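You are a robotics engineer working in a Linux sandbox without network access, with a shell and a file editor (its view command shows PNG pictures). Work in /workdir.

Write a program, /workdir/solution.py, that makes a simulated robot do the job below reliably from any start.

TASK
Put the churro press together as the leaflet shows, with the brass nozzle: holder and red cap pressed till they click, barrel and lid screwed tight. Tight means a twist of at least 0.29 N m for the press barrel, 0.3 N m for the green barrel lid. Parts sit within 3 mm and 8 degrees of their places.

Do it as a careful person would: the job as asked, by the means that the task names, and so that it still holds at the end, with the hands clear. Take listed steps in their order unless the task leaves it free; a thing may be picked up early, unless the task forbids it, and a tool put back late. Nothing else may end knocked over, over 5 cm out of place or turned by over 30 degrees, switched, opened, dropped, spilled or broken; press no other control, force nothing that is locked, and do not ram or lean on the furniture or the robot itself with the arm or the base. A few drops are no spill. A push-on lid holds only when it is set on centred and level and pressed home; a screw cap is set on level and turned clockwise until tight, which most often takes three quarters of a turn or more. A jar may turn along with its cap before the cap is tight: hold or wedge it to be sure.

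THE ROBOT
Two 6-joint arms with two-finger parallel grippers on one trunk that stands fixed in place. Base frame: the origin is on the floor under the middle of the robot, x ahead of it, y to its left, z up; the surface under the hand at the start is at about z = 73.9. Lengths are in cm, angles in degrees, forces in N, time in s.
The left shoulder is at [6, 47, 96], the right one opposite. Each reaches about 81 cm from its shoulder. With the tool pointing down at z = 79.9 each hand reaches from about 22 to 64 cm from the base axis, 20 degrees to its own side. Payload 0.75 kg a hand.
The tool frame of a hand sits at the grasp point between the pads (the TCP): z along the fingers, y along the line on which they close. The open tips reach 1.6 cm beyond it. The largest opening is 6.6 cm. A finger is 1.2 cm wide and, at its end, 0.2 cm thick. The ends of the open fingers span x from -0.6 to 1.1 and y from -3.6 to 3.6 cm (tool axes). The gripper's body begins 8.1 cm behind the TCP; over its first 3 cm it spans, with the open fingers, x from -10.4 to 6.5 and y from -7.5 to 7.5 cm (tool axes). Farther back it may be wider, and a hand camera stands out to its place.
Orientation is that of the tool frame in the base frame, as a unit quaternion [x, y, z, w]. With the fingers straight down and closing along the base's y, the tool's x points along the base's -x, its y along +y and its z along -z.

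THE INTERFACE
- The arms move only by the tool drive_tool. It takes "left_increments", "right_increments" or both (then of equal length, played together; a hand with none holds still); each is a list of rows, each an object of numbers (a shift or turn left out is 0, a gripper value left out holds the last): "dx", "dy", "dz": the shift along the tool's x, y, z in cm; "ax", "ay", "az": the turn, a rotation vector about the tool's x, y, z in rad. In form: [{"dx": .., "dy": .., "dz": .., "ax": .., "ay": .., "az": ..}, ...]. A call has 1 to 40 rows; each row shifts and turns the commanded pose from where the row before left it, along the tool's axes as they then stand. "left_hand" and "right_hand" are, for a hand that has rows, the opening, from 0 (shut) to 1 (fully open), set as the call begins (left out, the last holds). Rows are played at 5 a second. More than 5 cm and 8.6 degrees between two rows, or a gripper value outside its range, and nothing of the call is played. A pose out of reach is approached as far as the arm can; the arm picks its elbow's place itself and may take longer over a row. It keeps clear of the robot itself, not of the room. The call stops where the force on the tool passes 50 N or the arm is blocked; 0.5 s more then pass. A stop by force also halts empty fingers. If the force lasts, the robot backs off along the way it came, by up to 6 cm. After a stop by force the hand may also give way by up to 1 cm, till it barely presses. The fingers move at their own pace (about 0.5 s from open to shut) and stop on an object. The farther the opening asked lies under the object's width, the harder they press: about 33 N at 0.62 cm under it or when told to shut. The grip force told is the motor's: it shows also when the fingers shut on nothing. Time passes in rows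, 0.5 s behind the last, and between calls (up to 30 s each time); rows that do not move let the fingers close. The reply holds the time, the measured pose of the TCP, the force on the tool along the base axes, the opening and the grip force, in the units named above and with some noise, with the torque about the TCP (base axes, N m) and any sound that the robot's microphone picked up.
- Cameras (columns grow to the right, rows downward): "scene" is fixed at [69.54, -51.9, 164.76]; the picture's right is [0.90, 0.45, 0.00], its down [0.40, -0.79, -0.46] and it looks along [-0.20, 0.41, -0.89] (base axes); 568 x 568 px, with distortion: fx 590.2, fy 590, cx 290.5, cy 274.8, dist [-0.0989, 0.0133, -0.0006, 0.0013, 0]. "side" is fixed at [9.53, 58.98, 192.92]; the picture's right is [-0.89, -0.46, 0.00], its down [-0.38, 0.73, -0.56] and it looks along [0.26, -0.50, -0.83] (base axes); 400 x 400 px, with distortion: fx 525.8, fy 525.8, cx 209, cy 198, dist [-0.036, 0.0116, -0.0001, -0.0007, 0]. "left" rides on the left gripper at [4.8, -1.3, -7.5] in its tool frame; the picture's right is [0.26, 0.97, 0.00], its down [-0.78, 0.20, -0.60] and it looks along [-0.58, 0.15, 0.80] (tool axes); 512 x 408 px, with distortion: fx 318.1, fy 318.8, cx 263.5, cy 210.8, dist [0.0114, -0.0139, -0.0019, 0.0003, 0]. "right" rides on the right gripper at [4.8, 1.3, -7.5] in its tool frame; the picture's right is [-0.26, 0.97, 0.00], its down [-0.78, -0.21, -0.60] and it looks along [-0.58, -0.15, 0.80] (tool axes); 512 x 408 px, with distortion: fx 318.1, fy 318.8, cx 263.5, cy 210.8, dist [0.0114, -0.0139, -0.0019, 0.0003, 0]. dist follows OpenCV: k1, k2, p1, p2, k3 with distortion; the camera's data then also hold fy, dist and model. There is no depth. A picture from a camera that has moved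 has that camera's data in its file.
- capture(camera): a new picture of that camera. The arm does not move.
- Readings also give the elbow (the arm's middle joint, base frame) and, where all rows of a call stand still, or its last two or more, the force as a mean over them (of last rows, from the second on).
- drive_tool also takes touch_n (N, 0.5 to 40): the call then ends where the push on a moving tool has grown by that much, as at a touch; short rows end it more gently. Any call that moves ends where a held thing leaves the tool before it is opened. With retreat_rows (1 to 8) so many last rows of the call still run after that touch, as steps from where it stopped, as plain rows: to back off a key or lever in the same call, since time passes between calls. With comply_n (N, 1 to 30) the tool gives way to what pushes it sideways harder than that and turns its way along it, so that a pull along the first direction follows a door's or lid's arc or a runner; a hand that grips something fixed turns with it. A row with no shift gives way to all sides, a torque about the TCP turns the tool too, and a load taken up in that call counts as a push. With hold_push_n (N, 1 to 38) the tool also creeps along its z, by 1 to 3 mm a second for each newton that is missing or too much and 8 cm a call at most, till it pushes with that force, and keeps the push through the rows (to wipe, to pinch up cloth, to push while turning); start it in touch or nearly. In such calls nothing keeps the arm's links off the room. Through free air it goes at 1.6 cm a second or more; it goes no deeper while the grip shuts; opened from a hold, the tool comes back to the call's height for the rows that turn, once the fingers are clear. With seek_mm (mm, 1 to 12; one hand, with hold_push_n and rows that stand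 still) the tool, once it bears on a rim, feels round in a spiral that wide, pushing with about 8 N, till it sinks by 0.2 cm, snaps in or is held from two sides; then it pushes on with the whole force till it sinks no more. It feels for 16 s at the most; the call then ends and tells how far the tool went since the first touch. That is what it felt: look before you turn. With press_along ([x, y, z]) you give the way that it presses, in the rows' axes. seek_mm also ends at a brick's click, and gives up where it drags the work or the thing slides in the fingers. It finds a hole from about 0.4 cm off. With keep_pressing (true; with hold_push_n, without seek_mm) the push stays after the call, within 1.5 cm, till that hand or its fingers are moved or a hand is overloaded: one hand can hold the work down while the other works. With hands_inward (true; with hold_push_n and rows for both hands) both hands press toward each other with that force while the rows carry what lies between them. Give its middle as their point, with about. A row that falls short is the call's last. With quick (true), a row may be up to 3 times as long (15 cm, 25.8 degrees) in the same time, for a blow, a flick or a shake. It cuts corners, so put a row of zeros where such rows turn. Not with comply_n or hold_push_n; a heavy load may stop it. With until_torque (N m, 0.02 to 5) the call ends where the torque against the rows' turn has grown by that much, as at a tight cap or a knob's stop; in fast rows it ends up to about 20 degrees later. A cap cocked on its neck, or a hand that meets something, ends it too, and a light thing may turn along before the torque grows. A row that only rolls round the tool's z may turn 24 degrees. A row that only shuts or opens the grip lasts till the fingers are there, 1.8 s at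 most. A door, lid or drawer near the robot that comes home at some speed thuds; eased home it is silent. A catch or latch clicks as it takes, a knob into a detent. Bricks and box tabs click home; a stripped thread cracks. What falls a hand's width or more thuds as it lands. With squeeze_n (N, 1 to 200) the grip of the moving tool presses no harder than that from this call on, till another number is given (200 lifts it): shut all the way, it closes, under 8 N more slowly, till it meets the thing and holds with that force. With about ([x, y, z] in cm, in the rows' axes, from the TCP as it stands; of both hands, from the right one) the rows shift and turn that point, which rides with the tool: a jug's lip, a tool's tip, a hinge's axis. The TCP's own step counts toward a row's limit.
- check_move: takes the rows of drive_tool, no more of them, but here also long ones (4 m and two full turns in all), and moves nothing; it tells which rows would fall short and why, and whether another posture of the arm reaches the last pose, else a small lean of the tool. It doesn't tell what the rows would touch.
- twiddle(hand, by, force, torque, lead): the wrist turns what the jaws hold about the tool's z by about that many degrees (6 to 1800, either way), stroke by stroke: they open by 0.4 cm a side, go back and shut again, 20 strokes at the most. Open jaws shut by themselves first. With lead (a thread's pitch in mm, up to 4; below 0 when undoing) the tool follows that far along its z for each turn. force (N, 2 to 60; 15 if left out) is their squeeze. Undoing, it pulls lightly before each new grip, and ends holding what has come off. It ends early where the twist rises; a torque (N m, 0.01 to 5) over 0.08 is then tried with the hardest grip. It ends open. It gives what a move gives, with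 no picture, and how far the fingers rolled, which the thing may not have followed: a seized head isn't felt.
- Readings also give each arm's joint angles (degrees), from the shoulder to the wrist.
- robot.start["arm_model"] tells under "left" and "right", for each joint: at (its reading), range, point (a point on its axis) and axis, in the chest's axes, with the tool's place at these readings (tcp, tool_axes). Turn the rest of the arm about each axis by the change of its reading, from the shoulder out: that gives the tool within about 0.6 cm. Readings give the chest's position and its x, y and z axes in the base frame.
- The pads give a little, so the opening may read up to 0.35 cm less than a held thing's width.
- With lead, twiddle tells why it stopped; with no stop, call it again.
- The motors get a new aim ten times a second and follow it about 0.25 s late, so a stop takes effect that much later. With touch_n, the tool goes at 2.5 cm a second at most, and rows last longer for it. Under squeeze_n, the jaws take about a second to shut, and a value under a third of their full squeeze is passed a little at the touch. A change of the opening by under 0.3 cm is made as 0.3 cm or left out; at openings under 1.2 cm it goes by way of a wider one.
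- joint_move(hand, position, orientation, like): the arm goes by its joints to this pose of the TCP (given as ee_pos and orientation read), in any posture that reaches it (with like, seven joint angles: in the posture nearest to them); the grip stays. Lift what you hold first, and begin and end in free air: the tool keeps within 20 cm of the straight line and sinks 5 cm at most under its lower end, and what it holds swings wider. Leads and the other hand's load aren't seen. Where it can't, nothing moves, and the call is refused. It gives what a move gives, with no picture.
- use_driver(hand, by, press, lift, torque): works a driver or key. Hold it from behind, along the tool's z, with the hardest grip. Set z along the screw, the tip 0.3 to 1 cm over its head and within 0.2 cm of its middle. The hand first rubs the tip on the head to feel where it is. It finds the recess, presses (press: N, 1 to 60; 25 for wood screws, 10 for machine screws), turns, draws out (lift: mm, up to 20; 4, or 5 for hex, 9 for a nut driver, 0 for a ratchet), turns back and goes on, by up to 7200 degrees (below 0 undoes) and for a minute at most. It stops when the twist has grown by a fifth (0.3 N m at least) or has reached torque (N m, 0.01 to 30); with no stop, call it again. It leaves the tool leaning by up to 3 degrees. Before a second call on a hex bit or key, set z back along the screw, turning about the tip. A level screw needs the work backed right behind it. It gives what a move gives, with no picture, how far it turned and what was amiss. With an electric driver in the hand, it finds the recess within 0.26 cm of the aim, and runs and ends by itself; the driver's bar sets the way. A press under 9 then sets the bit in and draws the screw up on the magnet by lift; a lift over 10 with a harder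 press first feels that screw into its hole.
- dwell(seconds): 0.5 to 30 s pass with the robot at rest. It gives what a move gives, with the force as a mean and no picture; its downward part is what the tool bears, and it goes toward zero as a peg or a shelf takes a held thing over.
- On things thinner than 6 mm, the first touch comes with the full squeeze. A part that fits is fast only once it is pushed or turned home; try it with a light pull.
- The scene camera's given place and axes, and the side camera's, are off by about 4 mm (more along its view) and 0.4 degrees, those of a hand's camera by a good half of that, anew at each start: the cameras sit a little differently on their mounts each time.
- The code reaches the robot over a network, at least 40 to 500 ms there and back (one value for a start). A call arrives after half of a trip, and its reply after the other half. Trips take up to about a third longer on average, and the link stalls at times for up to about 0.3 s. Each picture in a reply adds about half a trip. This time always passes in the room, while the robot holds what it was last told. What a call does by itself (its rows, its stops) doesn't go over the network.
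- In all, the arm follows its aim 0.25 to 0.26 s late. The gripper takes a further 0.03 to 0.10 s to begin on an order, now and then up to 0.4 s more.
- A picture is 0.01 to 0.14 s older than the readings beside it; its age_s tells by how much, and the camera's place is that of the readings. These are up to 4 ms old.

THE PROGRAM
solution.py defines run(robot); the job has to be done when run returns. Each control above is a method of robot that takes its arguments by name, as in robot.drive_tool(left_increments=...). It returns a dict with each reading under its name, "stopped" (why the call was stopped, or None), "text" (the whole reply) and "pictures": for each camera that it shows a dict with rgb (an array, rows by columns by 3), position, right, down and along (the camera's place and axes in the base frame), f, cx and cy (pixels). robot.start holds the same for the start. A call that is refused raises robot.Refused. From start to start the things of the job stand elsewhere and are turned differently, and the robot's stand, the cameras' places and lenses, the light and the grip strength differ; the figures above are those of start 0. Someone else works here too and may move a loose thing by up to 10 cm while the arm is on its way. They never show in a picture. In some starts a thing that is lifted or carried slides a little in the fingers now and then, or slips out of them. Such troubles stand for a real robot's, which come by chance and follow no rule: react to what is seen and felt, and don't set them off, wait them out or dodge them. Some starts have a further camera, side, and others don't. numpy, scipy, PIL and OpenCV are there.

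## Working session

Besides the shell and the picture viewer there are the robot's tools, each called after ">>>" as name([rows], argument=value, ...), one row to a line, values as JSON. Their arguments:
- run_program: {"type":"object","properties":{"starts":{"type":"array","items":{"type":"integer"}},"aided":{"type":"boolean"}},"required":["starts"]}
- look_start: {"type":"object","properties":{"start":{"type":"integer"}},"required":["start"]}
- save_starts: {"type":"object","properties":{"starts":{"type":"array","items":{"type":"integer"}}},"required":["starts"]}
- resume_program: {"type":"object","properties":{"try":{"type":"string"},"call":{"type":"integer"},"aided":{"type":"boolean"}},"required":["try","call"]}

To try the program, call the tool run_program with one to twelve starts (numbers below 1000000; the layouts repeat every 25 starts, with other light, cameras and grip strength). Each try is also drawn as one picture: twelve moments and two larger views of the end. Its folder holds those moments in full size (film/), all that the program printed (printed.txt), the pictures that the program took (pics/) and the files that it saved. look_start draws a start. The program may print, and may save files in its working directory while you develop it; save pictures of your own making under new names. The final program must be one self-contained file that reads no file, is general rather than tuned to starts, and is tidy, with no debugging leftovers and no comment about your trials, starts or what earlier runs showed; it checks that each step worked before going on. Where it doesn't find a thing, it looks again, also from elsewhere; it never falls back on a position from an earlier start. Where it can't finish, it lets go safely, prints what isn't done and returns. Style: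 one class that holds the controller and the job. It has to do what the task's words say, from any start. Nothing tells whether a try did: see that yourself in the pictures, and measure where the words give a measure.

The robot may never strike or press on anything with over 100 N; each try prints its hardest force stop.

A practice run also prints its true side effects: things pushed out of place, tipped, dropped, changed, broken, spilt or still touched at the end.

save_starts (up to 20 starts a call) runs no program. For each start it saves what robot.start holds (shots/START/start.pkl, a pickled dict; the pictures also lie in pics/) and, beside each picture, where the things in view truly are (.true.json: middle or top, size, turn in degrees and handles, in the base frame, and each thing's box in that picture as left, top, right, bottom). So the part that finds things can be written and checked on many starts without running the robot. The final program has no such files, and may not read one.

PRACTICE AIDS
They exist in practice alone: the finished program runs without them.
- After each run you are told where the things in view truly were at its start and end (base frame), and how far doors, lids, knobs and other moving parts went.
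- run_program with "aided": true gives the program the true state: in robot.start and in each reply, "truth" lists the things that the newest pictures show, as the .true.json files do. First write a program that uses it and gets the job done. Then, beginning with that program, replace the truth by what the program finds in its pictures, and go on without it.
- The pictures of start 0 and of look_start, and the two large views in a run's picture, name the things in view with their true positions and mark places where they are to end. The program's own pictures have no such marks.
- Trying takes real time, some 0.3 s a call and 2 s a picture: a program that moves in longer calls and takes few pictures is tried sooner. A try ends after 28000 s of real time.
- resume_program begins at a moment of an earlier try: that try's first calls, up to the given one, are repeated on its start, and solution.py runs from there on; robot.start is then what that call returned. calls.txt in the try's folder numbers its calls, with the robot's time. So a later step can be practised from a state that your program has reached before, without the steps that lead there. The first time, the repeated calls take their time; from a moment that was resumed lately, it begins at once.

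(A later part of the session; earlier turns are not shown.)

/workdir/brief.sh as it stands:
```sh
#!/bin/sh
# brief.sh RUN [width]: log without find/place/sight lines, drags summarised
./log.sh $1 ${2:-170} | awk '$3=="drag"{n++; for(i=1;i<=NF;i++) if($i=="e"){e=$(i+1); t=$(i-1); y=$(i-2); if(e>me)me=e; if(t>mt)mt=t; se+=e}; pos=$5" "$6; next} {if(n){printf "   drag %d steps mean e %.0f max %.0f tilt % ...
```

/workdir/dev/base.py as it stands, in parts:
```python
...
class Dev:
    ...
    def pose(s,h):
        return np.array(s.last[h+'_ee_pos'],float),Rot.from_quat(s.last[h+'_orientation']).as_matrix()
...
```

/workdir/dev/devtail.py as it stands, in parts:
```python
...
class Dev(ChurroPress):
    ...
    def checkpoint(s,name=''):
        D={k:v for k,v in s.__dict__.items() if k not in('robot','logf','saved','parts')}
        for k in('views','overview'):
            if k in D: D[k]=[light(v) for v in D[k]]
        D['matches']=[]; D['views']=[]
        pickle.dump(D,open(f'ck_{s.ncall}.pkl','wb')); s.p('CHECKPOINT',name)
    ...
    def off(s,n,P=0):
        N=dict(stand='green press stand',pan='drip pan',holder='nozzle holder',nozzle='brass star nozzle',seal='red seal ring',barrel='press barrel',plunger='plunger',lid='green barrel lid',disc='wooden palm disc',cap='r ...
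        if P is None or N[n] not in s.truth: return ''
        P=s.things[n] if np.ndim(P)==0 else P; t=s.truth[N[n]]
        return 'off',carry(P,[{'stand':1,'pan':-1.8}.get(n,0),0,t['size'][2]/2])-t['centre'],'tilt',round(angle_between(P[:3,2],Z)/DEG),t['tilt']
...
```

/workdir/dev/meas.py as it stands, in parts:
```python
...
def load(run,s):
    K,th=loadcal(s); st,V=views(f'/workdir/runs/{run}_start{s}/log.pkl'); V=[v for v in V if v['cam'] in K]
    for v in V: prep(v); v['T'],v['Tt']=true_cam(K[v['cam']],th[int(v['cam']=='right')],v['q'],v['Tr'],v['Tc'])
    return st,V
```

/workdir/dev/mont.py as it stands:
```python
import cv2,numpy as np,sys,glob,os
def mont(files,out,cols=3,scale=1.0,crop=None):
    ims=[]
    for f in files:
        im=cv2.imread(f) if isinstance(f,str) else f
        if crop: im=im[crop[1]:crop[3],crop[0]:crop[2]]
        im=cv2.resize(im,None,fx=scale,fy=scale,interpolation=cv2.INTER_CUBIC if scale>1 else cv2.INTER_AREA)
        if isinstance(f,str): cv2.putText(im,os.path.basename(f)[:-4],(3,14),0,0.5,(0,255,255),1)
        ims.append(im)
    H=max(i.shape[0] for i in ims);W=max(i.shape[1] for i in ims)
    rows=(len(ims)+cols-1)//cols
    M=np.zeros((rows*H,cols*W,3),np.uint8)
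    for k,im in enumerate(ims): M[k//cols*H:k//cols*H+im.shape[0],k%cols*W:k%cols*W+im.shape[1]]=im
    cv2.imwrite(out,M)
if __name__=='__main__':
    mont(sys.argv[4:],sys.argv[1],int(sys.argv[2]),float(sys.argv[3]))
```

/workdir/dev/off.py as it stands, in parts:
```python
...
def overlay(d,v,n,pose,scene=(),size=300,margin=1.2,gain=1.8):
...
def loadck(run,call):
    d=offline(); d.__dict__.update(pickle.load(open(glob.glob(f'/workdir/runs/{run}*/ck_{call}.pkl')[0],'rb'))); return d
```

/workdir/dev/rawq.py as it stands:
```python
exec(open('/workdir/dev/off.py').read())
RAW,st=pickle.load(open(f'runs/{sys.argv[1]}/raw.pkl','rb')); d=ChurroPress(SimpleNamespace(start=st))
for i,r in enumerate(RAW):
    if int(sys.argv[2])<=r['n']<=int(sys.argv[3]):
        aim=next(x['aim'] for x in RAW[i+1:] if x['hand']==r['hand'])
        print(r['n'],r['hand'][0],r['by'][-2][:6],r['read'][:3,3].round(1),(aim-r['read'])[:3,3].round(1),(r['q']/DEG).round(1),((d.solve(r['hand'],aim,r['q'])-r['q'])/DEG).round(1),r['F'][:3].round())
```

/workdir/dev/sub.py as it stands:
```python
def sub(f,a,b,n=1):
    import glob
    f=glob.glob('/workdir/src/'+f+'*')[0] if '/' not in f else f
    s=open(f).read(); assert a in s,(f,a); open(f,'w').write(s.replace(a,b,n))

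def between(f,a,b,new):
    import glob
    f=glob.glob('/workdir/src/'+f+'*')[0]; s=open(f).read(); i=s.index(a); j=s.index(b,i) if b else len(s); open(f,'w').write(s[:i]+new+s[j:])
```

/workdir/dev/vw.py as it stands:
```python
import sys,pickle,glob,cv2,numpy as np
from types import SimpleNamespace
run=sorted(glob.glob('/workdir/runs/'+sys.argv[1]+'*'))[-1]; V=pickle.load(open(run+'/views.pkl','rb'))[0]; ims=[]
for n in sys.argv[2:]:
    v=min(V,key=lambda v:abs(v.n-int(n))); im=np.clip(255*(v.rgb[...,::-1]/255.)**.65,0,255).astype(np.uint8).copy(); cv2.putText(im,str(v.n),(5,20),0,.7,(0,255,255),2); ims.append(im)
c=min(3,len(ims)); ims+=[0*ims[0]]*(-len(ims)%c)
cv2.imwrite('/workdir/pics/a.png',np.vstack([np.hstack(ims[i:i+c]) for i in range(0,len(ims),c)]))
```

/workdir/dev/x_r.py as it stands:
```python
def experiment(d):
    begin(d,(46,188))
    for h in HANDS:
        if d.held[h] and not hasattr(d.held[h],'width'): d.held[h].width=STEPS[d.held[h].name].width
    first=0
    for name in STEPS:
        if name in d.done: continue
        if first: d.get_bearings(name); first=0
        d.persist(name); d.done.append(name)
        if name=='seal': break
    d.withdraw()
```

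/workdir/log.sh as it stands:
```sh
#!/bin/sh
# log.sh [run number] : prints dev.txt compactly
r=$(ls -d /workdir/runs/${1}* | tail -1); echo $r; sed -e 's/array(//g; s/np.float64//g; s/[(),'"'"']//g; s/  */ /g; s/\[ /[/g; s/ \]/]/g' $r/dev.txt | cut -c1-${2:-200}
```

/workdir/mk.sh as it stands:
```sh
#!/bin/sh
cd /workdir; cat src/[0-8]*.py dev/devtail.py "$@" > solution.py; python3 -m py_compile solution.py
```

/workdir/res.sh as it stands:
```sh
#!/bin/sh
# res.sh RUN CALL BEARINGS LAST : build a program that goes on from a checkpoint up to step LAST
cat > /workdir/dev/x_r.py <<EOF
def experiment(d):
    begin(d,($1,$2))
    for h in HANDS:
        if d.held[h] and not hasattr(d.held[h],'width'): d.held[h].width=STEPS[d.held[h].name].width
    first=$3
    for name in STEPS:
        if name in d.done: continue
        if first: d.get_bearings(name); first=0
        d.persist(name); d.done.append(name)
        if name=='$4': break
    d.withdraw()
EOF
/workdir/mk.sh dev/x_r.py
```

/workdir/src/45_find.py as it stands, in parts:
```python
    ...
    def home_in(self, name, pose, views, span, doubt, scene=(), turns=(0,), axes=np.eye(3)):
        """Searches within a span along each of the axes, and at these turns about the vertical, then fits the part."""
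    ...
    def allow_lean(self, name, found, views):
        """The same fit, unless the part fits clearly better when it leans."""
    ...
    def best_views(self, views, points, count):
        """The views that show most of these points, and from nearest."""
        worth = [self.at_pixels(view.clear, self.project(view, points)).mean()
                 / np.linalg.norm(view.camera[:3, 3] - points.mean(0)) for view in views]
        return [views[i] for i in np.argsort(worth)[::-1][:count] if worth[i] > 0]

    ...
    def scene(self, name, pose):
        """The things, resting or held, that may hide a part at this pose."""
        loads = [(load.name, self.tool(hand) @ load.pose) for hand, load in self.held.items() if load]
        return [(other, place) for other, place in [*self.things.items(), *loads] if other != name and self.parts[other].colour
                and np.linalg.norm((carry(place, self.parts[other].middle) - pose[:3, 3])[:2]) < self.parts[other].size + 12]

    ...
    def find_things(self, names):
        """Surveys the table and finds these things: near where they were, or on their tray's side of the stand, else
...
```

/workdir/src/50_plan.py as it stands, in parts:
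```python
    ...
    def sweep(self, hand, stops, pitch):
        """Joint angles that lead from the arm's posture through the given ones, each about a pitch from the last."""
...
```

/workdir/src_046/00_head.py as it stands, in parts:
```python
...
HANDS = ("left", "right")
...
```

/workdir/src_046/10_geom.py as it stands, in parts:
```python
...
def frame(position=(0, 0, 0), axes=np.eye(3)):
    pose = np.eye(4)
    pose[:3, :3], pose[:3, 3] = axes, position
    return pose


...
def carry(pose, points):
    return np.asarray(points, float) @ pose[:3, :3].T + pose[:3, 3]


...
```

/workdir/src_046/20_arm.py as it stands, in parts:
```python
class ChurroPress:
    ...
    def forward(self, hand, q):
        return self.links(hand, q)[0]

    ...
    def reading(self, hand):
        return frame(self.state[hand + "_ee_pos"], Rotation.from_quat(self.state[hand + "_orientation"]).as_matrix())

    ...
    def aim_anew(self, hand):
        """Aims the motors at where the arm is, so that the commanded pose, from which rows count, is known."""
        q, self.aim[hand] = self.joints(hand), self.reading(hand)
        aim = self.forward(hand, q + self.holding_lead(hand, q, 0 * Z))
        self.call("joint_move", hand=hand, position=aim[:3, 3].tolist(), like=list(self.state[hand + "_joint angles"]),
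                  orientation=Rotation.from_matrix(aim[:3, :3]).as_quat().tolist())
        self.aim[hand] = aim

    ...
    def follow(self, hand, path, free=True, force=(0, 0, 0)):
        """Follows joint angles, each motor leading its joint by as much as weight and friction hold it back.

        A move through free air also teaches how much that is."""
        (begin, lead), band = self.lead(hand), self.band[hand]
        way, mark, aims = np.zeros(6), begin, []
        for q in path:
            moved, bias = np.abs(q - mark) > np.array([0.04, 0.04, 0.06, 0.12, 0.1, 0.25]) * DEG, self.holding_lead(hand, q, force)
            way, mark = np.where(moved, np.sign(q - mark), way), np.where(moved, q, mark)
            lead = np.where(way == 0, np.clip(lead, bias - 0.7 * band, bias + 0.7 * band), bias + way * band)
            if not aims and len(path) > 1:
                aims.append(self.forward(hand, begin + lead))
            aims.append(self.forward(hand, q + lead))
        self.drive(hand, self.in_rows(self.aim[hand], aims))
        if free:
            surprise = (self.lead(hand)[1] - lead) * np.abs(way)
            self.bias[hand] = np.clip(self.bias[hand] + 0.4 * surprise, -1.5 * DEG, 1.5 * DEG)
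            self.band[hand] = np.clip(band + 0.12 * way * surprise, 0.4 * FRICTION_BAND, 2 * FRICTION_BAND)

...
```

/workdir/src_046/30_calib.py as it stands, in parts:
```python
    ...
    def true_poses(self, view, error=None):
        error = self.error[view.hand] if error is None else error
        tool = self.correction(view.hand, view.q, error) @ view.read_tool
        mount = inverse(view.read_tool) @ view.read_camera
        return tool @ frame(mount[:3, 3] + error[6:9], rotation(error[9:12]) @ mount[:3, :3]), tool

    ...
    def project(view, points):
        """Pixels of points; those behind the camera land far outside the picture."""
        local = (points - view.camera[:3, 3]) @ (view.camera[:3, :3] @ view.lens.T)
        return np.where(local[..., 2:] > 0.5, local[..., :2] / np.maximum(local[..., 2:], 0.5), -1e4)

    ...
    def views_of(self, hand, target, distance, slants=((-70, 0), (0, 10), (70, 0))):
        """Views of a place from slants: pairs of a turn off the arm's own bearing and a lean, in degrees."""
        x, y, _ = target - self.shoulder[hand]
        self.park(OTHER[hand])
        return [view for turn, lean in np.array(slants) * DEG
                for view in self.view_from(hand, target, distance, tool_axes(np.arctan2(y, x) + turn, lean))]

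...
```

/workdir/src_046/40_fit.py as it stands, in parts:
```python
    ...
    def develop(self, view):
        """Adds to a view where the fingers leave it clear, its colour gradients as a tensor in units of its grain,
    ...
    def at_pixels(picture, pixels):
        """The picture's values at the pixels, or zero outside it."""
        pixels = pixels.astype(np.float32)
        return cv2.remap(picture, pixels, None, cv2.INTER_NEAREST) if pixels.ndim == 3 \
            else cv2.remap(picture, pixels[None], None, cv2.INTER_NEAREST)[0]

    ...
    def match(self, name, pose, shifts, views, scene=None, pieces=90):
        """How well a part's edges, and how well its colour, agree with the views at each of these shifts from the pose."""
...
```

```bash
cd /workdir && ./brief.sh 050 | head -60; ./res.sh 46 276 1 holder
```

```text
/workdir/runs/050_start94
[209 401s] lean pan 0.67 0.68 0.49
[209 401s] inspect pan 3 0.67 0.69 [-0.58 -0.22 0.09] [-0.08 -0.48] true [-1.53 -0.12 1.55] 0.0 0
[230 441s] lean pan 0.65 0.66 0.24
[230 441s] inspect pan 3 0.65 0.67 [-0.06 0.03 0.08] [-0.01 -0.23] true [-1.01 0.03 1.55] 0.0 0
[230 441s] CHECKPOINT holder
[232 447s] place stand 0.0 0
[235 450s] TAKE holder right 20.0 6.6 1.11
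[242 461s] width 4.59 31.6 [0.02 -0.01 0.1]
[244 463s] load holder 0.68 0.68 [-0.05 -0.02 -0.06] [-0.43 0.82 -1.06] off [0.08 0.29 0.04] tilt 1 0
[247 468s] load holder 0.24 0.64 [0.23 0.05 1.17] [-0.34 -6.51 0.62] off [0.02 0.24 -0.1] tilt 6 6
[247 468s] lineup 0.64 193 [-0.04 -0.06]
[254 475s] lower -0.05 believed [0.08 0.05 7.72] [-0.24 -0.07] [-3.6 -8.5 -0.1] true [0.1 0.08 7.85] -1.0 0
[265 495s] lean holder 0.67 0.67 1.52
[265 495s] inspect holder 3 0.67 0.64 [-0.05 -0. 0.71] [-1.31 0.53] true [-0. -0.01 7.65] -1.0 0
[283 518s] >> drive_tool {} [heard: snap]
[283 518s] push right 24 [0.03 -0.08 -0.06] [3.5 5. 20.2] [-0.28 -0.02 0.04]
[292 534s] lean holder 0.7 0.71 0.45
[292 534s] inspect holder 3 0.7 0.65 [-0.01 -0.02 -0.09] [-0.33 0.62] true [-0. -0.01 6.85] 0.0 1
[292 534s] CHECKPOINT nozzle
[295 545s] place nozzle 0.48 124
[295 545s] place steel_nozzle 0.0 0
[298 547s] sight nozzle 0.46 0.3 0.66 [-0.12 0.38 -0.01] off [-0.31 0.3 0.39] tilt 4 5
[298 547s] TAKE nozzle left 10.0 5.4 1.77
[305 561s] width 3.52 31.9 [0.05 -0.03 -0.1]
[307 563s] load nozzle 0.44 0.44 [-0.02 0.15 -0.01] [-0.55 -0.24 -0.] off [-0.38 0.28 0.33] tilt 5 6
[310 570s] load nozzle 0.36 0.45 [0.39 -0.08 -0.01] [0.09 2.36 0.] off [-0.31 0.36 0.22] tilt 2 5
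[310 570s] lineup 0.58 146 [0.06 -0.]
[323 586s] lower 3.88 believed [0.31 -0.72 10.3] [-0.52 1.52] [1.6 -4.6 12.4] true [0.44 -0.65 10.3] -28.0 3
[325 587s] load nozzle 0.45 0.46 [0.05 0.11 -0.01] [-0.61 3.26 -0.01] off [-0.13 0.15 0.02] tilt 3 5
[325 587s] lineup 0.59 139 [0.07 0.01]
[340 603s] lower 0.11 believed [0.03 -0.05 6.53] [0.11 -0.14] [-1.3 0.2 3.5] true [0.09 -0.02 6.5] -28.0 2
[351 623s] lean nozzle 0.49 0.5 9.59
[351 623s] inspect nozzle 3 0.49 0.47 [-0.06 0.03 0.19] [-0.24 1.23] true [-0.1 -0. 6.4] -28.0 1
[351 623s] CHECKPOINT seal
[356 637s] TAKE seal left 10.0 2.25 1.62
[362 653s] width 0.38 31.6 [0.02 0.05 -0.06]
[364 655s] load seal 0.79 0.79 [0.03 0.17 -0.01] [0.63 -1.66 -0.] off [-0.41 0.32 0.1] tilt 2 1
[367 663s] load seal 0.75 0.76 [-0.01 -0.01 -0.02] [0.63 -0.41 -0.] off [-0.14 0.3 -0.07] tilt 1 3
[367 663s] lineup 0.74 81 [-0.07 0.11]
[379 676s] lower 0.06 believed [-0.15 0.15 10.76] [0.49 0.18] [2.6 -5.7 9.1] true [-0.1 0.1 10.9] 17.0 4
[390 701s] lean seal 0.62 0.62 3.21
[390 701s] inspect seal 3 0.62 0.53 [0.1 -0.12 0.04] [1.49 -1.94] true [0.08 -0.22 10.2] 15.0 1
```

>>> resume_program(try="046_start80", call=276, aided=true)

```text
start 80: the program ran to its end; ended at 1637 s after 322 calls; force stops 0; side effects: none; picture: runs/051_start80/film.png
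truly, at the start (base frame, cm): green press stand middle [55.0, -1.7, 78.7], turned -87.0 degrees; drip pan middle [50.9, 30.0, 76.4], turned -91.0 degrees; brass star nozzle middle [40.5, 13.1, 77.3], turned -24.0 degrees; red seal ring middle [42.4, 25.0, 75.4], turned -91.0 degrees; plunger middle [61.5, -24.4, 81.8], turned -84.0 degrees; wooden palm disc middle [64.0, -32.5, 75.8], turned 164.0 degrees; nozzle holder middle [50.5, -18.4, 76.7], turned 34.0 degrees; press barrel middle [60.6, -15.5, 80.7], turned -84.0 degrees; green barrel lid middle [53.5, -37.0, 76.0], turned 88.0 degrees; red end cap middle [42.6, -25.5, 75.2], turned -167.0 degrees; plain steel nozzle middle [46.1, 16.7, 77.5], turned -91.0 degrees; plunger tray middle [56.1, -25.5, 75.0], turned -84.0 degrees; nozzle tray middle [49.2, 23.2, 76.7], turned -91.0 degrees; red napkin middle [67.9, -52.9, 76.9], its own corners [[59.0, -47.5, 74.5], [60.8, -57.7, 74.5], [68.8, -62.4, 72.2], [78.0, -44.1, 74.5]], 29% lying open
truly, at the end (base frame, cm): green press stand middle [31.0, -2.3, 78.7], turned -90.0 degrees; drip pan middle [27.1, -2.3, 77.4], turned -91.0 degrees; brass star nozzle middle [40.5, 13.1, 77.3], turned -24.0 degrees; red seal ring middle [42.4, 25.0, 75.4], turned -91.0 degrees; plunger middle [61.5, -24.4, 81.8], turned -84.0 degrees; wooden palm disc middle [64.0, -32.5, 75.8], turned 164.0 degrees; nozzle holder middle [30.1, -2.1, 83.5], turned 91.0 degrees; press barrel middle [60.6, -15.5, 80.7], turned -84.0 degrees; green barrel lid middle [53.5, -37.0, 76.0], turned 88.0 degrees; red end cap middle [42.6, -25.5, 75.2], turned -167.0 degrees; plain steel nozzle middle [46.1, 16.7, 77.5], turned -91.0 degrees; nozzle tray middle [49.2, 23.2, 76.7], turned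 -91.0 degrees; plunger tray middle [56.1, -25.5, 75.0], turned -84.0 degrees; small teal t-shirt middle [57.7, 50.3, 78.2], its own corners (two of the hem, then the upper outer ends) [[51.1, 49.5, 74.9], [55.7, 50.3, 74.9], [61.9, 41.8, 75.6], [52.4, 54.8, 74.9]], the middle of its top edge [67.0, 49.1, 74.9], 18% lying open; white washing tub middle [57.6, 49.6, 76.9], turned -84.0 degrees
Setback with the holder: something is in the fingers' way.
Setback with the holder: something is in the fingers' way.
Setback with the holder: something is in the fingers' way.
Setback with the holder: something is in the fingers' way.
Traceback (most recent call last):
  File "solution.py", line 1688, in run
    try: experiment(d)
         ~~~~~~~~~~^^^
  File "solution.py", line 1702, in experiment
    d.persist(name); d.done.append(name)
    ~~~~~~~~~^^^^^^
  File "solution.py", line 1600, in persist
    raise Setback(f"the {name} failed {TRIES} times")
<run_path>.Setback: the holder failed 4 times
```

```bash
cd /workdir && ./brief.sh 051 | head -60; cat > dev/x_f.py <<'E'
def experiment(d):
    for h in HANDS: d.aim_anew(h)
    d.find_again=lambda name,place: d.views_of('left',np.array([*place,d.table]),36,((-50, 5), (0, 15), (50, 5)))
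    d.find_things([thing for thing, part in d.parts.items() if part.colour]); d.__dict__.pop('find_again'); d.checkpoint()
E
./mk.sh dev/x_f.py
```

```text
/workdir/runs/051_start80
[337 839s] lean holder 0.53 0.6 10.45
[337 839s] inspect holder 3 0.6 0.65 [0.2 0.37 0.63] [3.83 9.66] true [0.1 0.2 7.45] 181.0 10
[350 876s] CHECKPOINT holder
[356 890s] TAKE holder right 10.0 6.6 1.26
[366 926s] SETBACK something is in the fingers way
[427 1115s] lean holder 0.55 0.65 10.49
[427 1115s] inspect holder 3 0.65 0.66 [0.22 0.37 0.57] [3.86 9.69] true [0.1 0.2 7.45] 181.0 10
[427 1115s] CHECKPOINT holder
[432 1126s] TAKE holder right 10.0 6.6 1.22
[444 1165s] SETBACK something is in the fingers way
[505 1353s] lean holder 0.56 0.64 10.08
[505 1353s] inspect holder 3 0.64 0.65 [0.22 0.38 0.57] [3.42 9.43] true [0.1 0.2 7.45] 181.0 10
[505 1353s] CHECKPOINT holder
[510 1363s] TAKE holder right 10.0 6.6 1.26
[520 1399s] SETBACK something is in the fingers way
[581 1588s] lean holder 0.55 0.64 10.53
[581 1588s] inspect holder 3 0.64 0.66 [0.23 0.37 0.58] [3.66 9.81] true [0.1 0.2 7.45] 181.0 10
[581 1588s] CHECKPOINT holder
[586 1598s] TAKE holder right 10.0 6.6 1.23
[598 1637s] SETBACK something is in the fingers way
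[598 1637s] Traceback most recent call last:
 File "solution.py" line 1688 in run
 try: experimentd
 ~~~~~~~~~~^^^
 File "solution.py" line 1702 in experiment
 d.persistname; d.done.appendname
 ~~~~~~~~~^^^^^^
 File "solution.py" line 1600 in persist
 raise Setbackf"the {name} failed {TRIES} times"
<run_path>.Setback: the holder failed 4 times
```

>>> run_program(starts=[99], aided=true)

```text
start 99: the program ran to its end; ended at 138 s after 48 calls; force stops 0; side effects: none; picture: runs/052_start99/film.png
truly, at the start (base frame, cm): green press stand middle [51.9, 10.7, 78.0], turned -100.0 degrees; drip pan middle [58.9, 40.2, 75.6], turned -98.0 degrees; brass star nozzle middle [64.0, 21.9, 76.6], turned -44.0 degrees; red seal ring middle [49.7, 36.4, 74.7], turned -98.0 degrees; plunger middle [56.1, -16.7, 81.1], turned -93.0 degrees; wooden palm disc middle [53.5, -28.3, 75.0], turned -142.0 degrees; nozzle holder middle [45.6, -7.2, 75.9], turned -93.0 degrees; press barrel middle [56.6, -7.8, 80.0], turned -93.0 degrees; green barrel lid middle [45.1, -16.2, 75.3], turned -93.0 degrees; red end cap middle [42.4, -25.5, 75.0], turned 47.0 degrees; plunger tray middle [50.6, -17.0, 74.2], turned -93.0 degrees; plain steel nozzle middle [52.3, 27.7, 76.8], turned -98.0 degrees
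truly, at the end (base frame, cm): green press stand middle [51.9, 10.7, 78.0], turned -100.0 degrees; drip pan middle [58.9, 40.2, 75.6], turned -98.0 degrees; brass star nozzle middle [64.0, 21.9, 76.6], turned -44.0 degrees; red seal ring middle [49.7, 36.4, 74.7], turned -98.0 degrees; plunger middle [56.1, -16.7, 81.1], turned -93.0 degrees; wooden palm disc middle [53.5, -28.3, 75.0], turned -142.0 degrees; nozzle holder middle [45.6, -7.2, 75.9], turned -93.0 degrees; press barrel middle [56.6, -7.8, 80.0], turned -93.0 degrees; green barrel lid middle [45.1, -16.2, 75.3], turned -93.0 degrees; red end cap middle [42.4, -25.5, 75.0], turned 47.0 degrees; plain steel nozzle middle [52.3, 27.7, 76.8], turned -98.0 degrees; nozzle tray middle [56.2, 33.7, 75.9], turned -98.0 degrees; red napkin middle [56.2, -44.9, 76.1], its own corners [[48.6, -37.7, 73.7], [48.2, -48.2, 73.7], [55.0, -54.5, 71.5], [68.0, -38.6, 73.7]], 29% lying open; churro press leaflet middle [80.3, 12.5, 86.9], turned -94.0 degrees; plunger tray middle [50.6, -17.0, 74.2], turned -93.0 degrees
truly, parts that move: front door knob turns from 0 (shut) to 55 (open) degrees: -0 at the start, -0 to -0 on the way, -0 at the end; front door latch bolt slides from 0 (shut) to 13 (open) mm: -0 at the start, -0 to -0 on the way, -0 at the end
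```

```bash
cd /workdir && awk '$1>=356 && $1<=367' runs/051_start80/moves.txt | cut -c1-70; python3 dev/rawq.py 051_start80 356 366; ./log.sh 051 | sed -n '/CHECKPOINT holder/,+12p' | head -14; python3 dev/vw.py 051_start80 356 358 370
```

```text
358 r [ 0.58 -1.21 -8.59] -> [ 0.15 -1.15 -4.24] 1 [-0.09  1.5   1.5  
359 r [ 0.15 -1.15 -4.24] -> [-0.27 -0.97 -4.27] 1 [-0.17  1.5   1.5  
360 r [-0.27 -0.97 -4.27] -> [-0.15 -0.69 -3.96] 1 [-0.23  1.5   1.5  
361 r [-0.15 -0.69 -3.96] -> [-0.4  -0.72 -3.95] 1 [-0.17  1.5   1.5  
362 r [-0.4  -0.72 -3.95] -> [-0.07 -0.59 -3.71] 1 [-0.29  1.5   1.5  
363 r [-0.07 -0.59 -3.71] -> [-0.27 -0.73 -3.93] 1 [-0.28  1.5   1.5  
364 r [-0.27 -0.73 -3.93] -> [-0.18 -0.79 -4.  ] 1 [-0.36  1.5   1.5  
365 r [-0.18 -0.79 -4.  ] -> [-0.4  -0.76 -3.91] 1 [-0.29  1.5   1.5  
366 r [-0.06 -0.13 -1.02] -> [-0.51 -0.82 -4.57] 0 [-0.29  1.5   1.5  
357 r reach_ [29.  -0.4 97.1] [-0.1 -1.5 -6.5] [62.6 29.3 65.2  3.1 79.3  3.8] [-0.7  5.6  2.8  0.1 -0.1 -0.2] [0. 1. 4.]
358 r move [29.4 -0.4 92.8] [-0.3 -2.  -6.3] [62.  31.5 69.7  3.5 73.2  3.9] [-0.9  5.3  3.1  0.1 -0.4 -0.2] [-3. -5.  1.]
359 r move [29.9 -0.6 92.8] [-0.4 -2.  -6.4] [61.4 31.2 70.2  3.8 72.6  3.7] [-0.7  5.6  2.8  0.  -0.1 -0.1] [0. 1. 3.]
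360 r move [29.8 -0.9 92.5] [-0.3 -1.9 -6.2] [61.3 31.4 70.5  4.  73.   3.7] [-0.7  5.4  2.6 -0.1 -0.4 -0.1] [-4. -6.  0.]
361 r move [30.  -0.8 92.5] [-0.5 -2.  -6.2] [61.  31.4 70.5  4.  72.6  3.3] [-0.5  5.4  2.7 -0.2 -0.1  0.1] [-3. -2.  1.]
362 r move [29.7 -1.  92.2] [-0.7 -1.6 -6. ] [61.5 31.6 70.5  3.5 73.2  3.6] [-0.1  5.2  2.7 -0.  -0.6  0.1] [ -5. -10.  -2.]
363 r move [29.9 -0.8 92.5] [-0.4 -1.9 -6.2] [61.2 31.4 70.5  4.1 72.7  3.6] [-0.7  5.4  2.7 -0.1 -0.1  0.1] [-2. -3.  2.]
364 r move [29.8 -0.8 92.5] [-0.8 -1.8 -6.3] [61.4 31.4 70.5  3.8 72.8  3.6] [-0.2  5.4  2.7 -0.2 -0.3  0.1] [-3. -4.  2.]
365 r move [30.  -0.8 92.5] [-0.5 -1.9 -6.2] [61.  31.4 70.5  4.2 72.5  3.5] [-0.5  5.4  2.7 -0.2 -0.2  0.2] [-2. -3.  2.]
366 r move [30.4 -0.1 96. ] [-0.7 -1.1 -6.1] [61.1 31.6 63.4  3.9 78.8  3.3] [ 0.1  5.2  2.6 -0.2 -0.2  0.2] [ -5. -12.  -2.]
[350 876s] CHECKPOINT holder
[353 887s] place holder 0.73 173
[353 887s] place stand 0.64 333
[355 890s] place stand 0.57 521
[356 890s] sight holder 0.72 0.42 0.71 [-0.03 -0.02 0.03] off [-0.14 -0.49 0.24] tilt 10 10
[356 890s] TAKE holder right 10.0 6.6 1.26
[366 926s] SETBACK something is in the fingers way
[366 926s] CHECKPOINT 
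[407 1033s] find stand [0.6 0.63] off [-0.07 -0.42 0.14] tilt 0 0
[407 1033s] find left_tray [0.58 0.7] off [0.12 -0.54 0.08] tilt 0 0
[407 1033s] find right_tray [0.82 0.67] off [-0.14 -0.73 -0.09] tilt 0 0
[407 1033s] find barrel [0.5 0.54] [0.18 0.17] off [-0.11 -0.63 0.23] tilt 0 0
[407 1033s] find lid [0.58 0.58] off [-0.21 -0.71 0.16] tilt 0 0
[427 1115s] CHECKPOINT holder
```

View /workdir/pics/a.png

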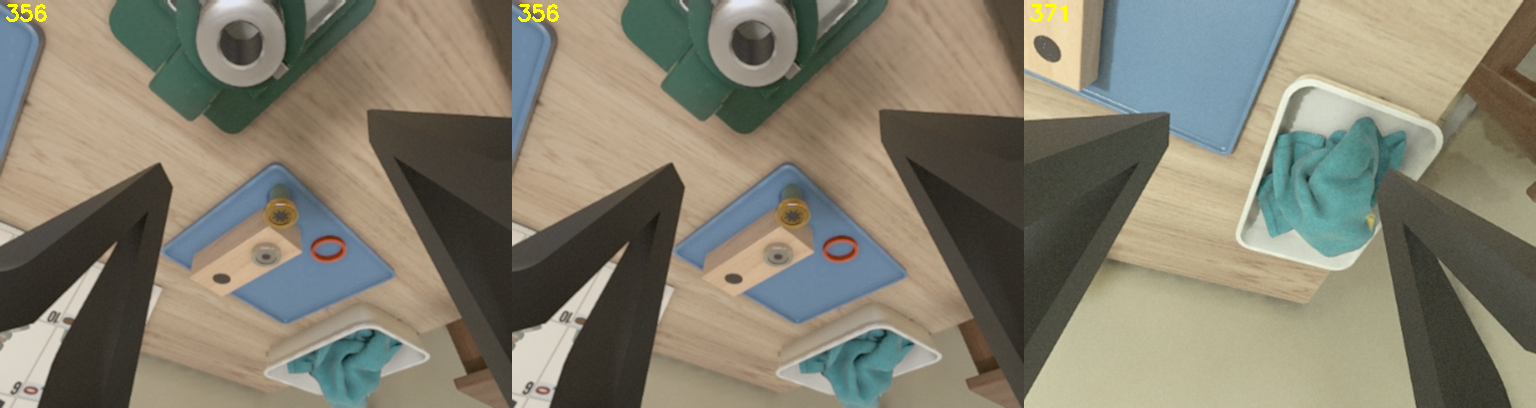

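```bash
cd /workdir && python3 dev/rawq.py 051_start80 276 283; python3 dev/rawq.py 046_start80 271 283; sed -n 270,280p runs/046_start80/calls.txt; head -5 runs/051_start80/calls.txt; sed -n 274,280p runs/051_start80/calls.txt; grep ">>" runs/051_start80/dev.txt | head
```

```text
277 l free_h [ 26.6  36.4 104.6] [ 0.1 -0.1  0.3] [-26.7 -23.7 116.   -0.4  88.3  36.3] [ 0.2 -0.3 -0.3 -0.3 -0.2  0. ] [ 2. -2.  2.]
278 r free_h [29.8 -0.2 97.6] [ 0.1 -1.2 -6. ] [60.9 27.4 67.9  6.  74.7  0.1] [-0.7  5.5  1.7 -0.3  0.3  0. ] [-5. -6. -2.]
279 r travel [ 26.1 -35.1 105.8] [ 0.2  0.  -1.5] [ 21.1 -28.5 118.3  11.3  84.3 -42.9] [ 4.7  4.6 -1.3 -5.7  2.   5.3] [4. 2. 3.]
280 l travel [ 40.6  36.8 105. ] [0.3 0.1 0.5] [-17.1  -2.1  94.6   1.2  83.9 -29.5] [ 0.4 -0.3 -0.6 -0.1 -0.4 -0.1] [-8.  2. -4.]
282 l travel [ 51.3  34.6 103.8] [0.3 0.1 0.8] [ -8.8  20.7  67.3 -15.4  90.5 -75.9] [ 0.3 -0.4 -0.9 -0.2 -0.  -0.6] [-10.   2.  -4.]
271 r press [29.5 -1.5 87.1] [-0.7 -1.9 -4.4] [60.9 35.5 73.7  5.1 69.3  0.3] [-0.4  3.8  2.5 -0.2 -0.3 -0. ] [-2. -2. 38.]
272 r press [29.5 -1.5 87.1] [-0.8 -2.1 -4.9] [60.9 35.6 73.7  5.  69.3  0.4] [-0.4  4.2  2.7 -0.2 -0.3 -0.1] [-3. -2. 41.]
273 r press [29.5 -1.5 87.1] [-0.9 -2.4 -5.4] [60.9 35.6 73.7  4.9 69.3  0.3] [-0.4  4.6  3.  -0.2 -0.3 -0. ] [ 0.  4. 48.]
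274 r press [30.   0.2 93. ] [-0.5 -1.3 -4.5] [61.3 30.5 71.3  5.  69.   0.4] [-0.3  3.7  2.2  0.  -0.  -0.2] [ 1. -0. -5.]
275 r move [29.8 -0.2 97.6] [ 0.1 -1.2 -6. ] [60.9 27.4 67.9  5.7 74.7  0.3] [-0.7  5.5  1.7  0.   0.3 -0.2] [ -5. -10.  -3.]
276 r press [29.8 -0.2 97.6] [ 0.1 -1.2 -6. ] [60.9 27.4 67.9  6.  74.7  0.1] [-0.7  5.5  1.7 -0.3  0.3  0. ] [-4. -7. -1.]
277 l free_h [ 26.6  36.5 104.6] [ 0.1 -0.1  0.3] [-26.7 -23.7 116.   -0.4  88.3  36.3] [ 0.2 -0.3 -0.3 -0.3 -0.2  0. ] [ 1. -2.  2.]
278 r free_h [29.8 -0.2 97.6] [ 0.1 -1.2 -6. ] [60.9 27.4 67.9  6.  74.7  0.1] [-0.7  5.5  1.7 -0.3  0.3  0. ] [-5. -6. -2.]
279 r travel [ 26.  -35.1 105.9] [ 0.2  0.  -1.6] [ 21.1 -28.6 118.3  11.3  84.2 -42.8] [ 4.7  4.7 -1.3 -5.7  2.1  5.2] [4. 2. 3.]
280 l travel [ 40.6  36.8 104.9] [0.3 0.1 0.6] [-17.   -2.   94.5   1.1  84.  -29.2] [ 0.3 -0.4 -0.5 -0.  -0.5 -0.4] [-7.  1. -4.]
282 l travel [ 51.3  34.7 103.8] [0.3 0.  0.8] [ -8.8  20.6  67.3 -15.3  90.6 -76.2] [ 0.2 -0.3 -0.9 -0.3 -0.1 -0.5] [-10.   1.  -4.]
270 639.4 s drive_tool
271 640.8 s drive_tool
272 642.2 s drive_tool
273 643.6 s drive_tool
274 645.7 s drive_tool
275 648.3 s drive_tool
276 650.3 s drive_tool
277 652.2 s drive_tool
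278 654.0 s drive_tool
279 658.4 s drive_tool
280 662.8 s drive_tool
1 1.5 s joint_move
2 2.7 s joint_move
3 4.2 s drive_tool
4 5.8 s drive_tool
5 9.5 s drive_tool
274 645.7 s drive_tool
275 648.3 s drive_tool
276 650.3 s drive_tool
277 652.5 s drive_tool
278 654.0 s drive_tool
279 658.2 s drive_tool
280 662.4 s drive_tool
```

```bash
cd /workdir && python3 - <<'E'
import glob,re,numpy as np
for f in sorted(glob.glob('/workdir/runs/04[0569]*/moves.txt')):
    out=[]
    for l in open(f):
        m=re.match(r'(\d+) (\w) \[.*?\] -> \[(.*?)\] (\d)',l)
        if m and m[4]=='1': out.append((np.linalg.norm([float(x) for x in m[3].split()]),int(m[1])))
    out.sort(reverse=True)
    if out: print(f.split('/')[3],len(out),[(round(float(a),1),b) for a,b in out[:5]])
E
```

```text
040_start55 197 [(19.8, 823), (14.3, 825), (11.6, 827), (8.0, 829), (4.8, 830)]
040_start60 250 [(0.6, 185), (0.5, 356), (0.5, 310), (0.5, 672), (0.5, 734)]
040_start61 246 [(0.9, 380), (0.8, 400), (0.8, 86), (0.5, 902), (0.5, 79)]
040_start62 171 [(0.7, 327), (0.5, 586), (0.4, 566), (0.3, 541), (0.3, 151)]
040_start64 281 [(0.8, 1173), (0.5, 1205), (0.5, 450), (0.5, 104), (0.5, 868)]
040_start65 202 [(0.8, 318), (0.7, 297), (0.6, 46), (0.5, 591), (0.5, 668)]
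040_start67 164 [(41.7, 523), (25.6, 471), (25.5, 502), (25.4, 477), (25.4, 496)]
040_start68 49 [(0.9, 46), (0.7, 84), (0.7, 352), (0.6, 47), (0.6, 219)]
040_start70 281 [(0.7, 225), (0.6, 160), (0.6, 1079), (0.6, 602), (0.5, 598)]
040_start72 234 [(0.9, 316), (0.8, 544), (0.8, 600), (0.5, 602), (0.5, 93)]
045_start16 21 [(0.7, 92), (0.6, 66), (0.4, 156), (0.4, 119), (0.3, 48)]
045_start53 49 [(0.4, 49), (0.4, 147), (0.4, 415), (0.4, 153), (0.3, 260)]
045_start60 24 [(0.6, 196), (0.3, 113), (0.3, 169), (0.3, 171), (0.2, 91)]
045_start67 29 [(0.6, 111), (0.3, 51), (0.3, 49), (0.3, 50), (0.3, 110)]
045_start68 89 [(1.4, 298), (1.3, 172), (1.0, 173), (1.0, 175), (1.0, 296)]
046_start76 20 [(0.3, 180), (0.2, 182), (0.2, 171), (0.2, 240), (0.2, 76)]
046_start78 224 [(1.3, 359), (0.8, 495), (0.5, 179), (0.5, 705), (0.5, 732)]
046_start80 64 [(7.0, 275), (4.4, 341), (4.4, 432), (4.3, 524), (4.2, 523)]
046_start81 45 [(1.0, 257), (0.6, 112), (0.5, 52), (0.5, 188), (0.5, 53)]
046_start92 46 [(0.5, 48), (0.3, 120), (0.3, 250), (0.3, 121), (0.3, 208)]
046_start93 41 [(0.4, 68), (0.4, 260), (0.4, 259), (0.4, 258), (0.3, 253)]
046_start94 211 [(1.2, 503), (1.1, 726), (0.6, 346), (0.5, 111), (0.5, 353)]
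046_start96 43 [(0.6, 195), (0.4, 147), (0.3, 116), (0.3, 202), (0.3, 209)]
046_start98 213 [(0.8, 443), (0.7, 996), (0.6, 986), (0.5, 134), (0.5, 706)]
049_start81 46 [(0.6, 491), (0.5, 489), (0.4, 405), (0.3, 524), (0.3, 548)]
```

```bash
cd /workdir && python3 - <<'E'
exec(open('/workdir/dev/sub.py').read())
sub('20','''        A move through free air also teaches how much that is."""''','''        A move through free air also teaches how much that is. If it ends far off, an overload has reset the motors' aim."""''')
sub('20','''        if free:
            surprise''','''        if free and np.linalg.norm((self.forward(hand, path[-1]) - self.reading(hand))[:3, 3]) > 2:
            self.aim_anew(hand)
            self.follow(hand, self.sweep(hand, path[-1:], 1.0), free=False)
        elif free:
            surprise''')
E
./res.sh 46 276 1 holder
cat > /tmp/t.py <<'E'
exec(open('/workdir/dev/off.py').read())
d=loadck('052_start99',48); V,M=pickle.load(open('runs/052_start99/views.pkl','rb'))
for v in V: d.develop(v)
P=frame([64.3,21.05,d.table+.6]); ims=[]
for views in (V[:18],V[18:]):
    near=d.best_views(views,carry(P,d.parts['nozzle'].spots),8)
    for tilt in (.005,.04):
        f=d.home_in('nozzle',P,near,(.5,.5,.45),[.3,.3,.3,tilt,tilt,0],d.scene('nozzle',P)); print(len(near),f.score,f.edges,f.colour,f.pose[:3,2:].T)
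    g=d.allow_lean('nozzle',f,near); print(g.score,g.edges,g.colour,g.pose[:3,2:].T)
    for v in near:
        ims.append(overlay(d,v,'nozzle',g.pose,d.scene('nozzle',P),200,1.6,1.0)); c=d.at_pixels(v.chroma,d.project(v,carry(g.pose,d.parts['nozzle'].spots))); print(v.n,np.median(c,0),c.std(0),d.match('nozzle',g.pose,np.zeros((1,3)),[v],d.scene('nozzle',P)))
ims+=[0*ims[0]]*(-len(ims)%6); cv2.imwrite('pics/a.png',np.vstack([np.hstack(ims[i:i+6]) for i in range(0,len(ims),6)]))
E
python3 /tmp/t.py
```

```text
8 0.2002229600945895 0.08486943615703132 0.2707146218585484 [[ 0.   -0.    1.  ]
 [63.85 21.71 73.15]]
8 0.21619536294119698 0.09733056228968405 0.2806615010656492 [[ 0.05 -0.04  1.  ]
 [63.72 21.83 72.97]]
lean nozzle 0.22 0.23 11.74
0.21619536294119698 0.09733056228968405 0.2806615010656492 [[ 0.05 -0.04  1.  ]
 [63.72 21.83 72.97]]
12 [ 0.21 -0.32] [0.07 0.15] (array([0.03]), array([0.26]))
14 [ 0.24 -0.46] [0.03 0.05] (array([0.22]), array([0.43]))
16 [ 0.21 -0.34] [0.06 0.14] (array([0.02]), array([0.25]))
20 [ 0.25 -0.44] [0.05 0.12] (array([0.12]), array([0.37]))
10 [ 0.2  -0.28] [0.05 0.11] (array([0.01]), array([0.26]))
35 [ 0.13 -0.21] [0.2  0.08] (array([-0.02]), array([0.12]))
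33 [ 0.18 -0.22] [0.17 0.17] (array([0.05]), array([0.08]))
29 [ 0.09 -0.17] [0.12 0.09] (array([0.03]), array([0.08]))
2 0.4099159567560818 0.1909442454077012 0.3457802136739095 [[ 0.   -0.    1.  ]
 [64.38 21.03 74.21]]
2 0.4444139528490437 0.20197565728725667 0.35370088506627967 [[ 0.03 -0.04  1.  ]
 [64.28 21.17 74.17]]
lean nozzle 0.44 0.45 4.66
0.4444139528490437 0.20197565728725667 0.35370088506627967 [[ 0.03 -0.04  1.  ]
 [64.28 21.17 74.17]]
44 [ 0.23 -0.44] [0.03 0.06] (array([0.15]), array([0.35]))
46 [ 0.22 -0.4 ] [0.04 0.09] (array([0.17]), array([0.29]))
```

View /workdir/pics/a.png

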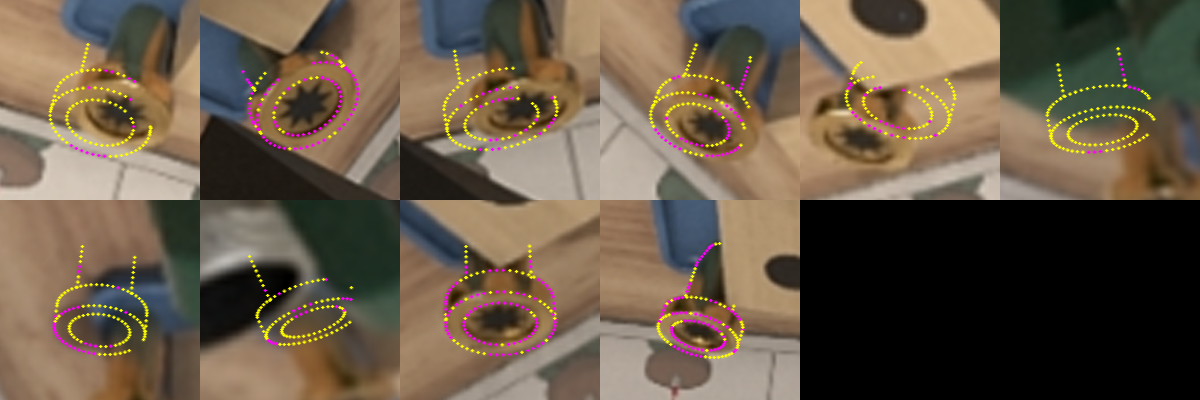

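```bash
cd /workdir && cat > dev/nozcol.py <<'E'
exec(open('/workdir/dev/off.py').read())
seen=set()
for run in sorted(glob.glob('/workdir/runs/0[345]*/views.pkl'))[::-1]:
    run=run[:-10]; s=run.split('start')[-1]; cks=sorted(int(f.split('_')[-1][:-4]) for f in glob.glob(run+'/ck_*'))
    if s in seen or not cks: continue
    V,M=pickle.load(open(run+'/views.pkl','rb'))
    if len(V)<18 or V[0].n>10: continue
    d=loadck(run.split('/')[-1],cks[0]); V=V[:9]; seen.add(s)
    if s=='99': d.things['nozzle']=frame([64.38,21.03,74.21])
    for v in V: v.camera,v.tool=d.true_poses(v); d.develop(v)
    out=[]
    for n in ('nozzle','steel_nozzle','disc','holder','lid','seal'):
        if n not in d.things: out.append(None); continue
        sp=carry(d.things[n],d.parts[n].spots)
        c=np.vstack([d.at_pixels(v.chroma,d.project(v,sp))[d.at_pixels(v.clear,d.project(v,sp))>0] for v in V]); out.append(np.median(c,0))
    print(s,*out)
E
python3 dev/nozcol.py 2>&1 | grep -v Warn
```

```text
99 [ 0.23 -0.42] [ 0.09 -0.13] [ 0.25 -0.13] [ 0.03 -0.05] [-0.37 -0.18] [ 0.89 -0.13]
98 [ 0.26 -0.56] [ 0.12 -0.27] [ 0.11 -0.28] [ 0.02 -0.15] [-0.27 -0.33] [ 0.93 -0.23]
94 [ 0.37 -0.58] [ 0.2  -0.22] [ 0.26 -0.2 ] [ 0.13 -0.14] [-0.25 -0.27] [ 0.95 -0.21]
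81 [ 0.26 -0.65] [ 0.1  -0.25] [ 0.18 -0.22] [ 0.02 -0.12] [-0.31 -0.25] [ 0.84 -0.35]
80 [ 0.24 -0.71] [ 0.05 -0.23] [ 0.03 -0.19] [-0.05 -0.06] [-0.37 -0.2 ] [ 0.86 -0.6 ]
78 [ 0.31 -0.77] [ 0.11 -0.3 ] [ 0.27 -0.27] [ 0.05 -0.21] [-0.4  -0.36] [ 0.95 -0.43]
68 [ 0.35 -0.61] [ 0.15 -0.18] [ 0.3  -0.11] [ 0.04 -0.03] [-0.23 -0.24] [ 0.98 -0.03]
67 [ 0.21 -0.69] [ 0.04 -0.22] [ 0.09 -0.12] [-0.01 -0.14] [-0.42 -0.25] [ 0.97 -0.1 ]
60 [ 0.26 -0.59] [ 0.13 -0.27] [ 0.23 -0.18] [ 0.06 -0.17] [-0.31 -0.27] [ 0.84 -0.17]
53 [ 0.25 -0.68] [ 0.11 -0.25] [ 0.26 -0.23] [ 0.06 -0.17] [-0.32 -0.23] [ 0.98 -0.65]
16 [ 0.28 -0.61] [ 0.14 -0.21] [ 0.21 -0.13] [ 0.08 -0.11] [-0.28 -0.19] [ 1.   -0.36]
72 [ 0.34 -0.79] [ 0.16 -0.29] [ 0.27 -0.25] [ 0.13 -0.23] [-0.26 -0.32] [ 0.95 -0.55]
70 [ 0.26 -0.72] [ 0.1  -0.28] [ 0.09 -0.34] [ 0.   -0.17] [-0.36 -0.3 ] [ 1.02 -0.2 ]
65 [ 0.24 -0.57] [ 0.1 -0.2] [ 0.21 -0.15] [ 0.02 -0.11] [-0.31 -0.2 ] [ 0.89 -0.23]
64 [ 0.33 -0.52] [ 0.18 -0.13] [ 0.26 -0.04] [ 0.14 -0.07] [-0.09 -0.15] [ 0.96 -0.1 ]
62 [ 0.29 -0.59] [ 0.16 -0.25] [ 0.21 -0.19] [ 0.1  -0.14] [-0.23 -0.24] [ 0.93 -0.27]
61 [ 0.35 -0.61] [ 0.17 -0.2 ] [ 0.32 -0.17] [ 0.11 -0.13] [-0.31 -0.24] [ 0.97 -0.31]
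55 [ 0.28 -0.66] [ 0.1  -0.26] [ 0.1  -0.25] [ 0.03 -0.12] [-0.26 -0.28] [ 0.93 -0.31]
9 [ 0.27 -0.5 ] [ 0.12 -0.19] [ 0.3  -0.18] [ 0.06 -0.14] [-0.26 -0.25] [ 1.01 -0.03]
8 [ 0.21 -0.6 ] [ 0.09 -0.17] [ 0.26 -0.1 ] [ 0.04 -0.06] [-0.35 -0.16] [ 0.95 -0.26]
6 [ 0.23 -0.47] [ 0.08 -0.15] [ 0.18 -0.08] [ 0.01 -0.04] [-0.29 -0.18] [ 0.85 -0.02]
13 [ 0.23 -0.64] [ 0.08 -0.24] [ 0.24 -0.22] [ 0.03 -0.15] [-0.38 -0.24] [ 0.95 -0.21]
0 [ 0.3  -0.81] [ 0.13 -0.32] [ 0.23 -0.28] [ 0.06 -0.21] [-0.29 -0.3 ] [ 1.1  -0.15]
7 [ 0.29 -0.75] [ 0.1  -0.23] [ 0.26 -0.24] [ 0.06 -0.14] [-0.33 -0.26] [ 1.   -0.45]
4 [ 0.27 -0.61] [ 0.13 -0.19] [ 0.24 -0.12] [ 0.06 -0.08] [-0.33 -0.18] [ 0.96 -0.42]
3 [ 0.21 -0.58] [ 0.08 -0.14] [ 0.24 -0.09] [ 0.03 -0.06] [-0.36 -0.14] [ 0.87 -0.26]
2 [ 0.21 -0.76] [ 0.07 -0.23] [ 0.11 -0.15] [ 0.02 -0.09] [-0.37 -0.21] [ 0.98 -0.11]
5 [ 0.26 -0.69] [ 0.07 -0.29] [ 0.03 -0.3 ] [-0.02 -0.18] [-0.37 -0.33] [ 0.9  -0.27]
1 [ 0.26 -0.83] [ 0.08 -0.27] [ 0.24 -0.31] [ 0.03 -0.2 ] [-0.37 -0.26] [ 0.92 -0.6 ]
```

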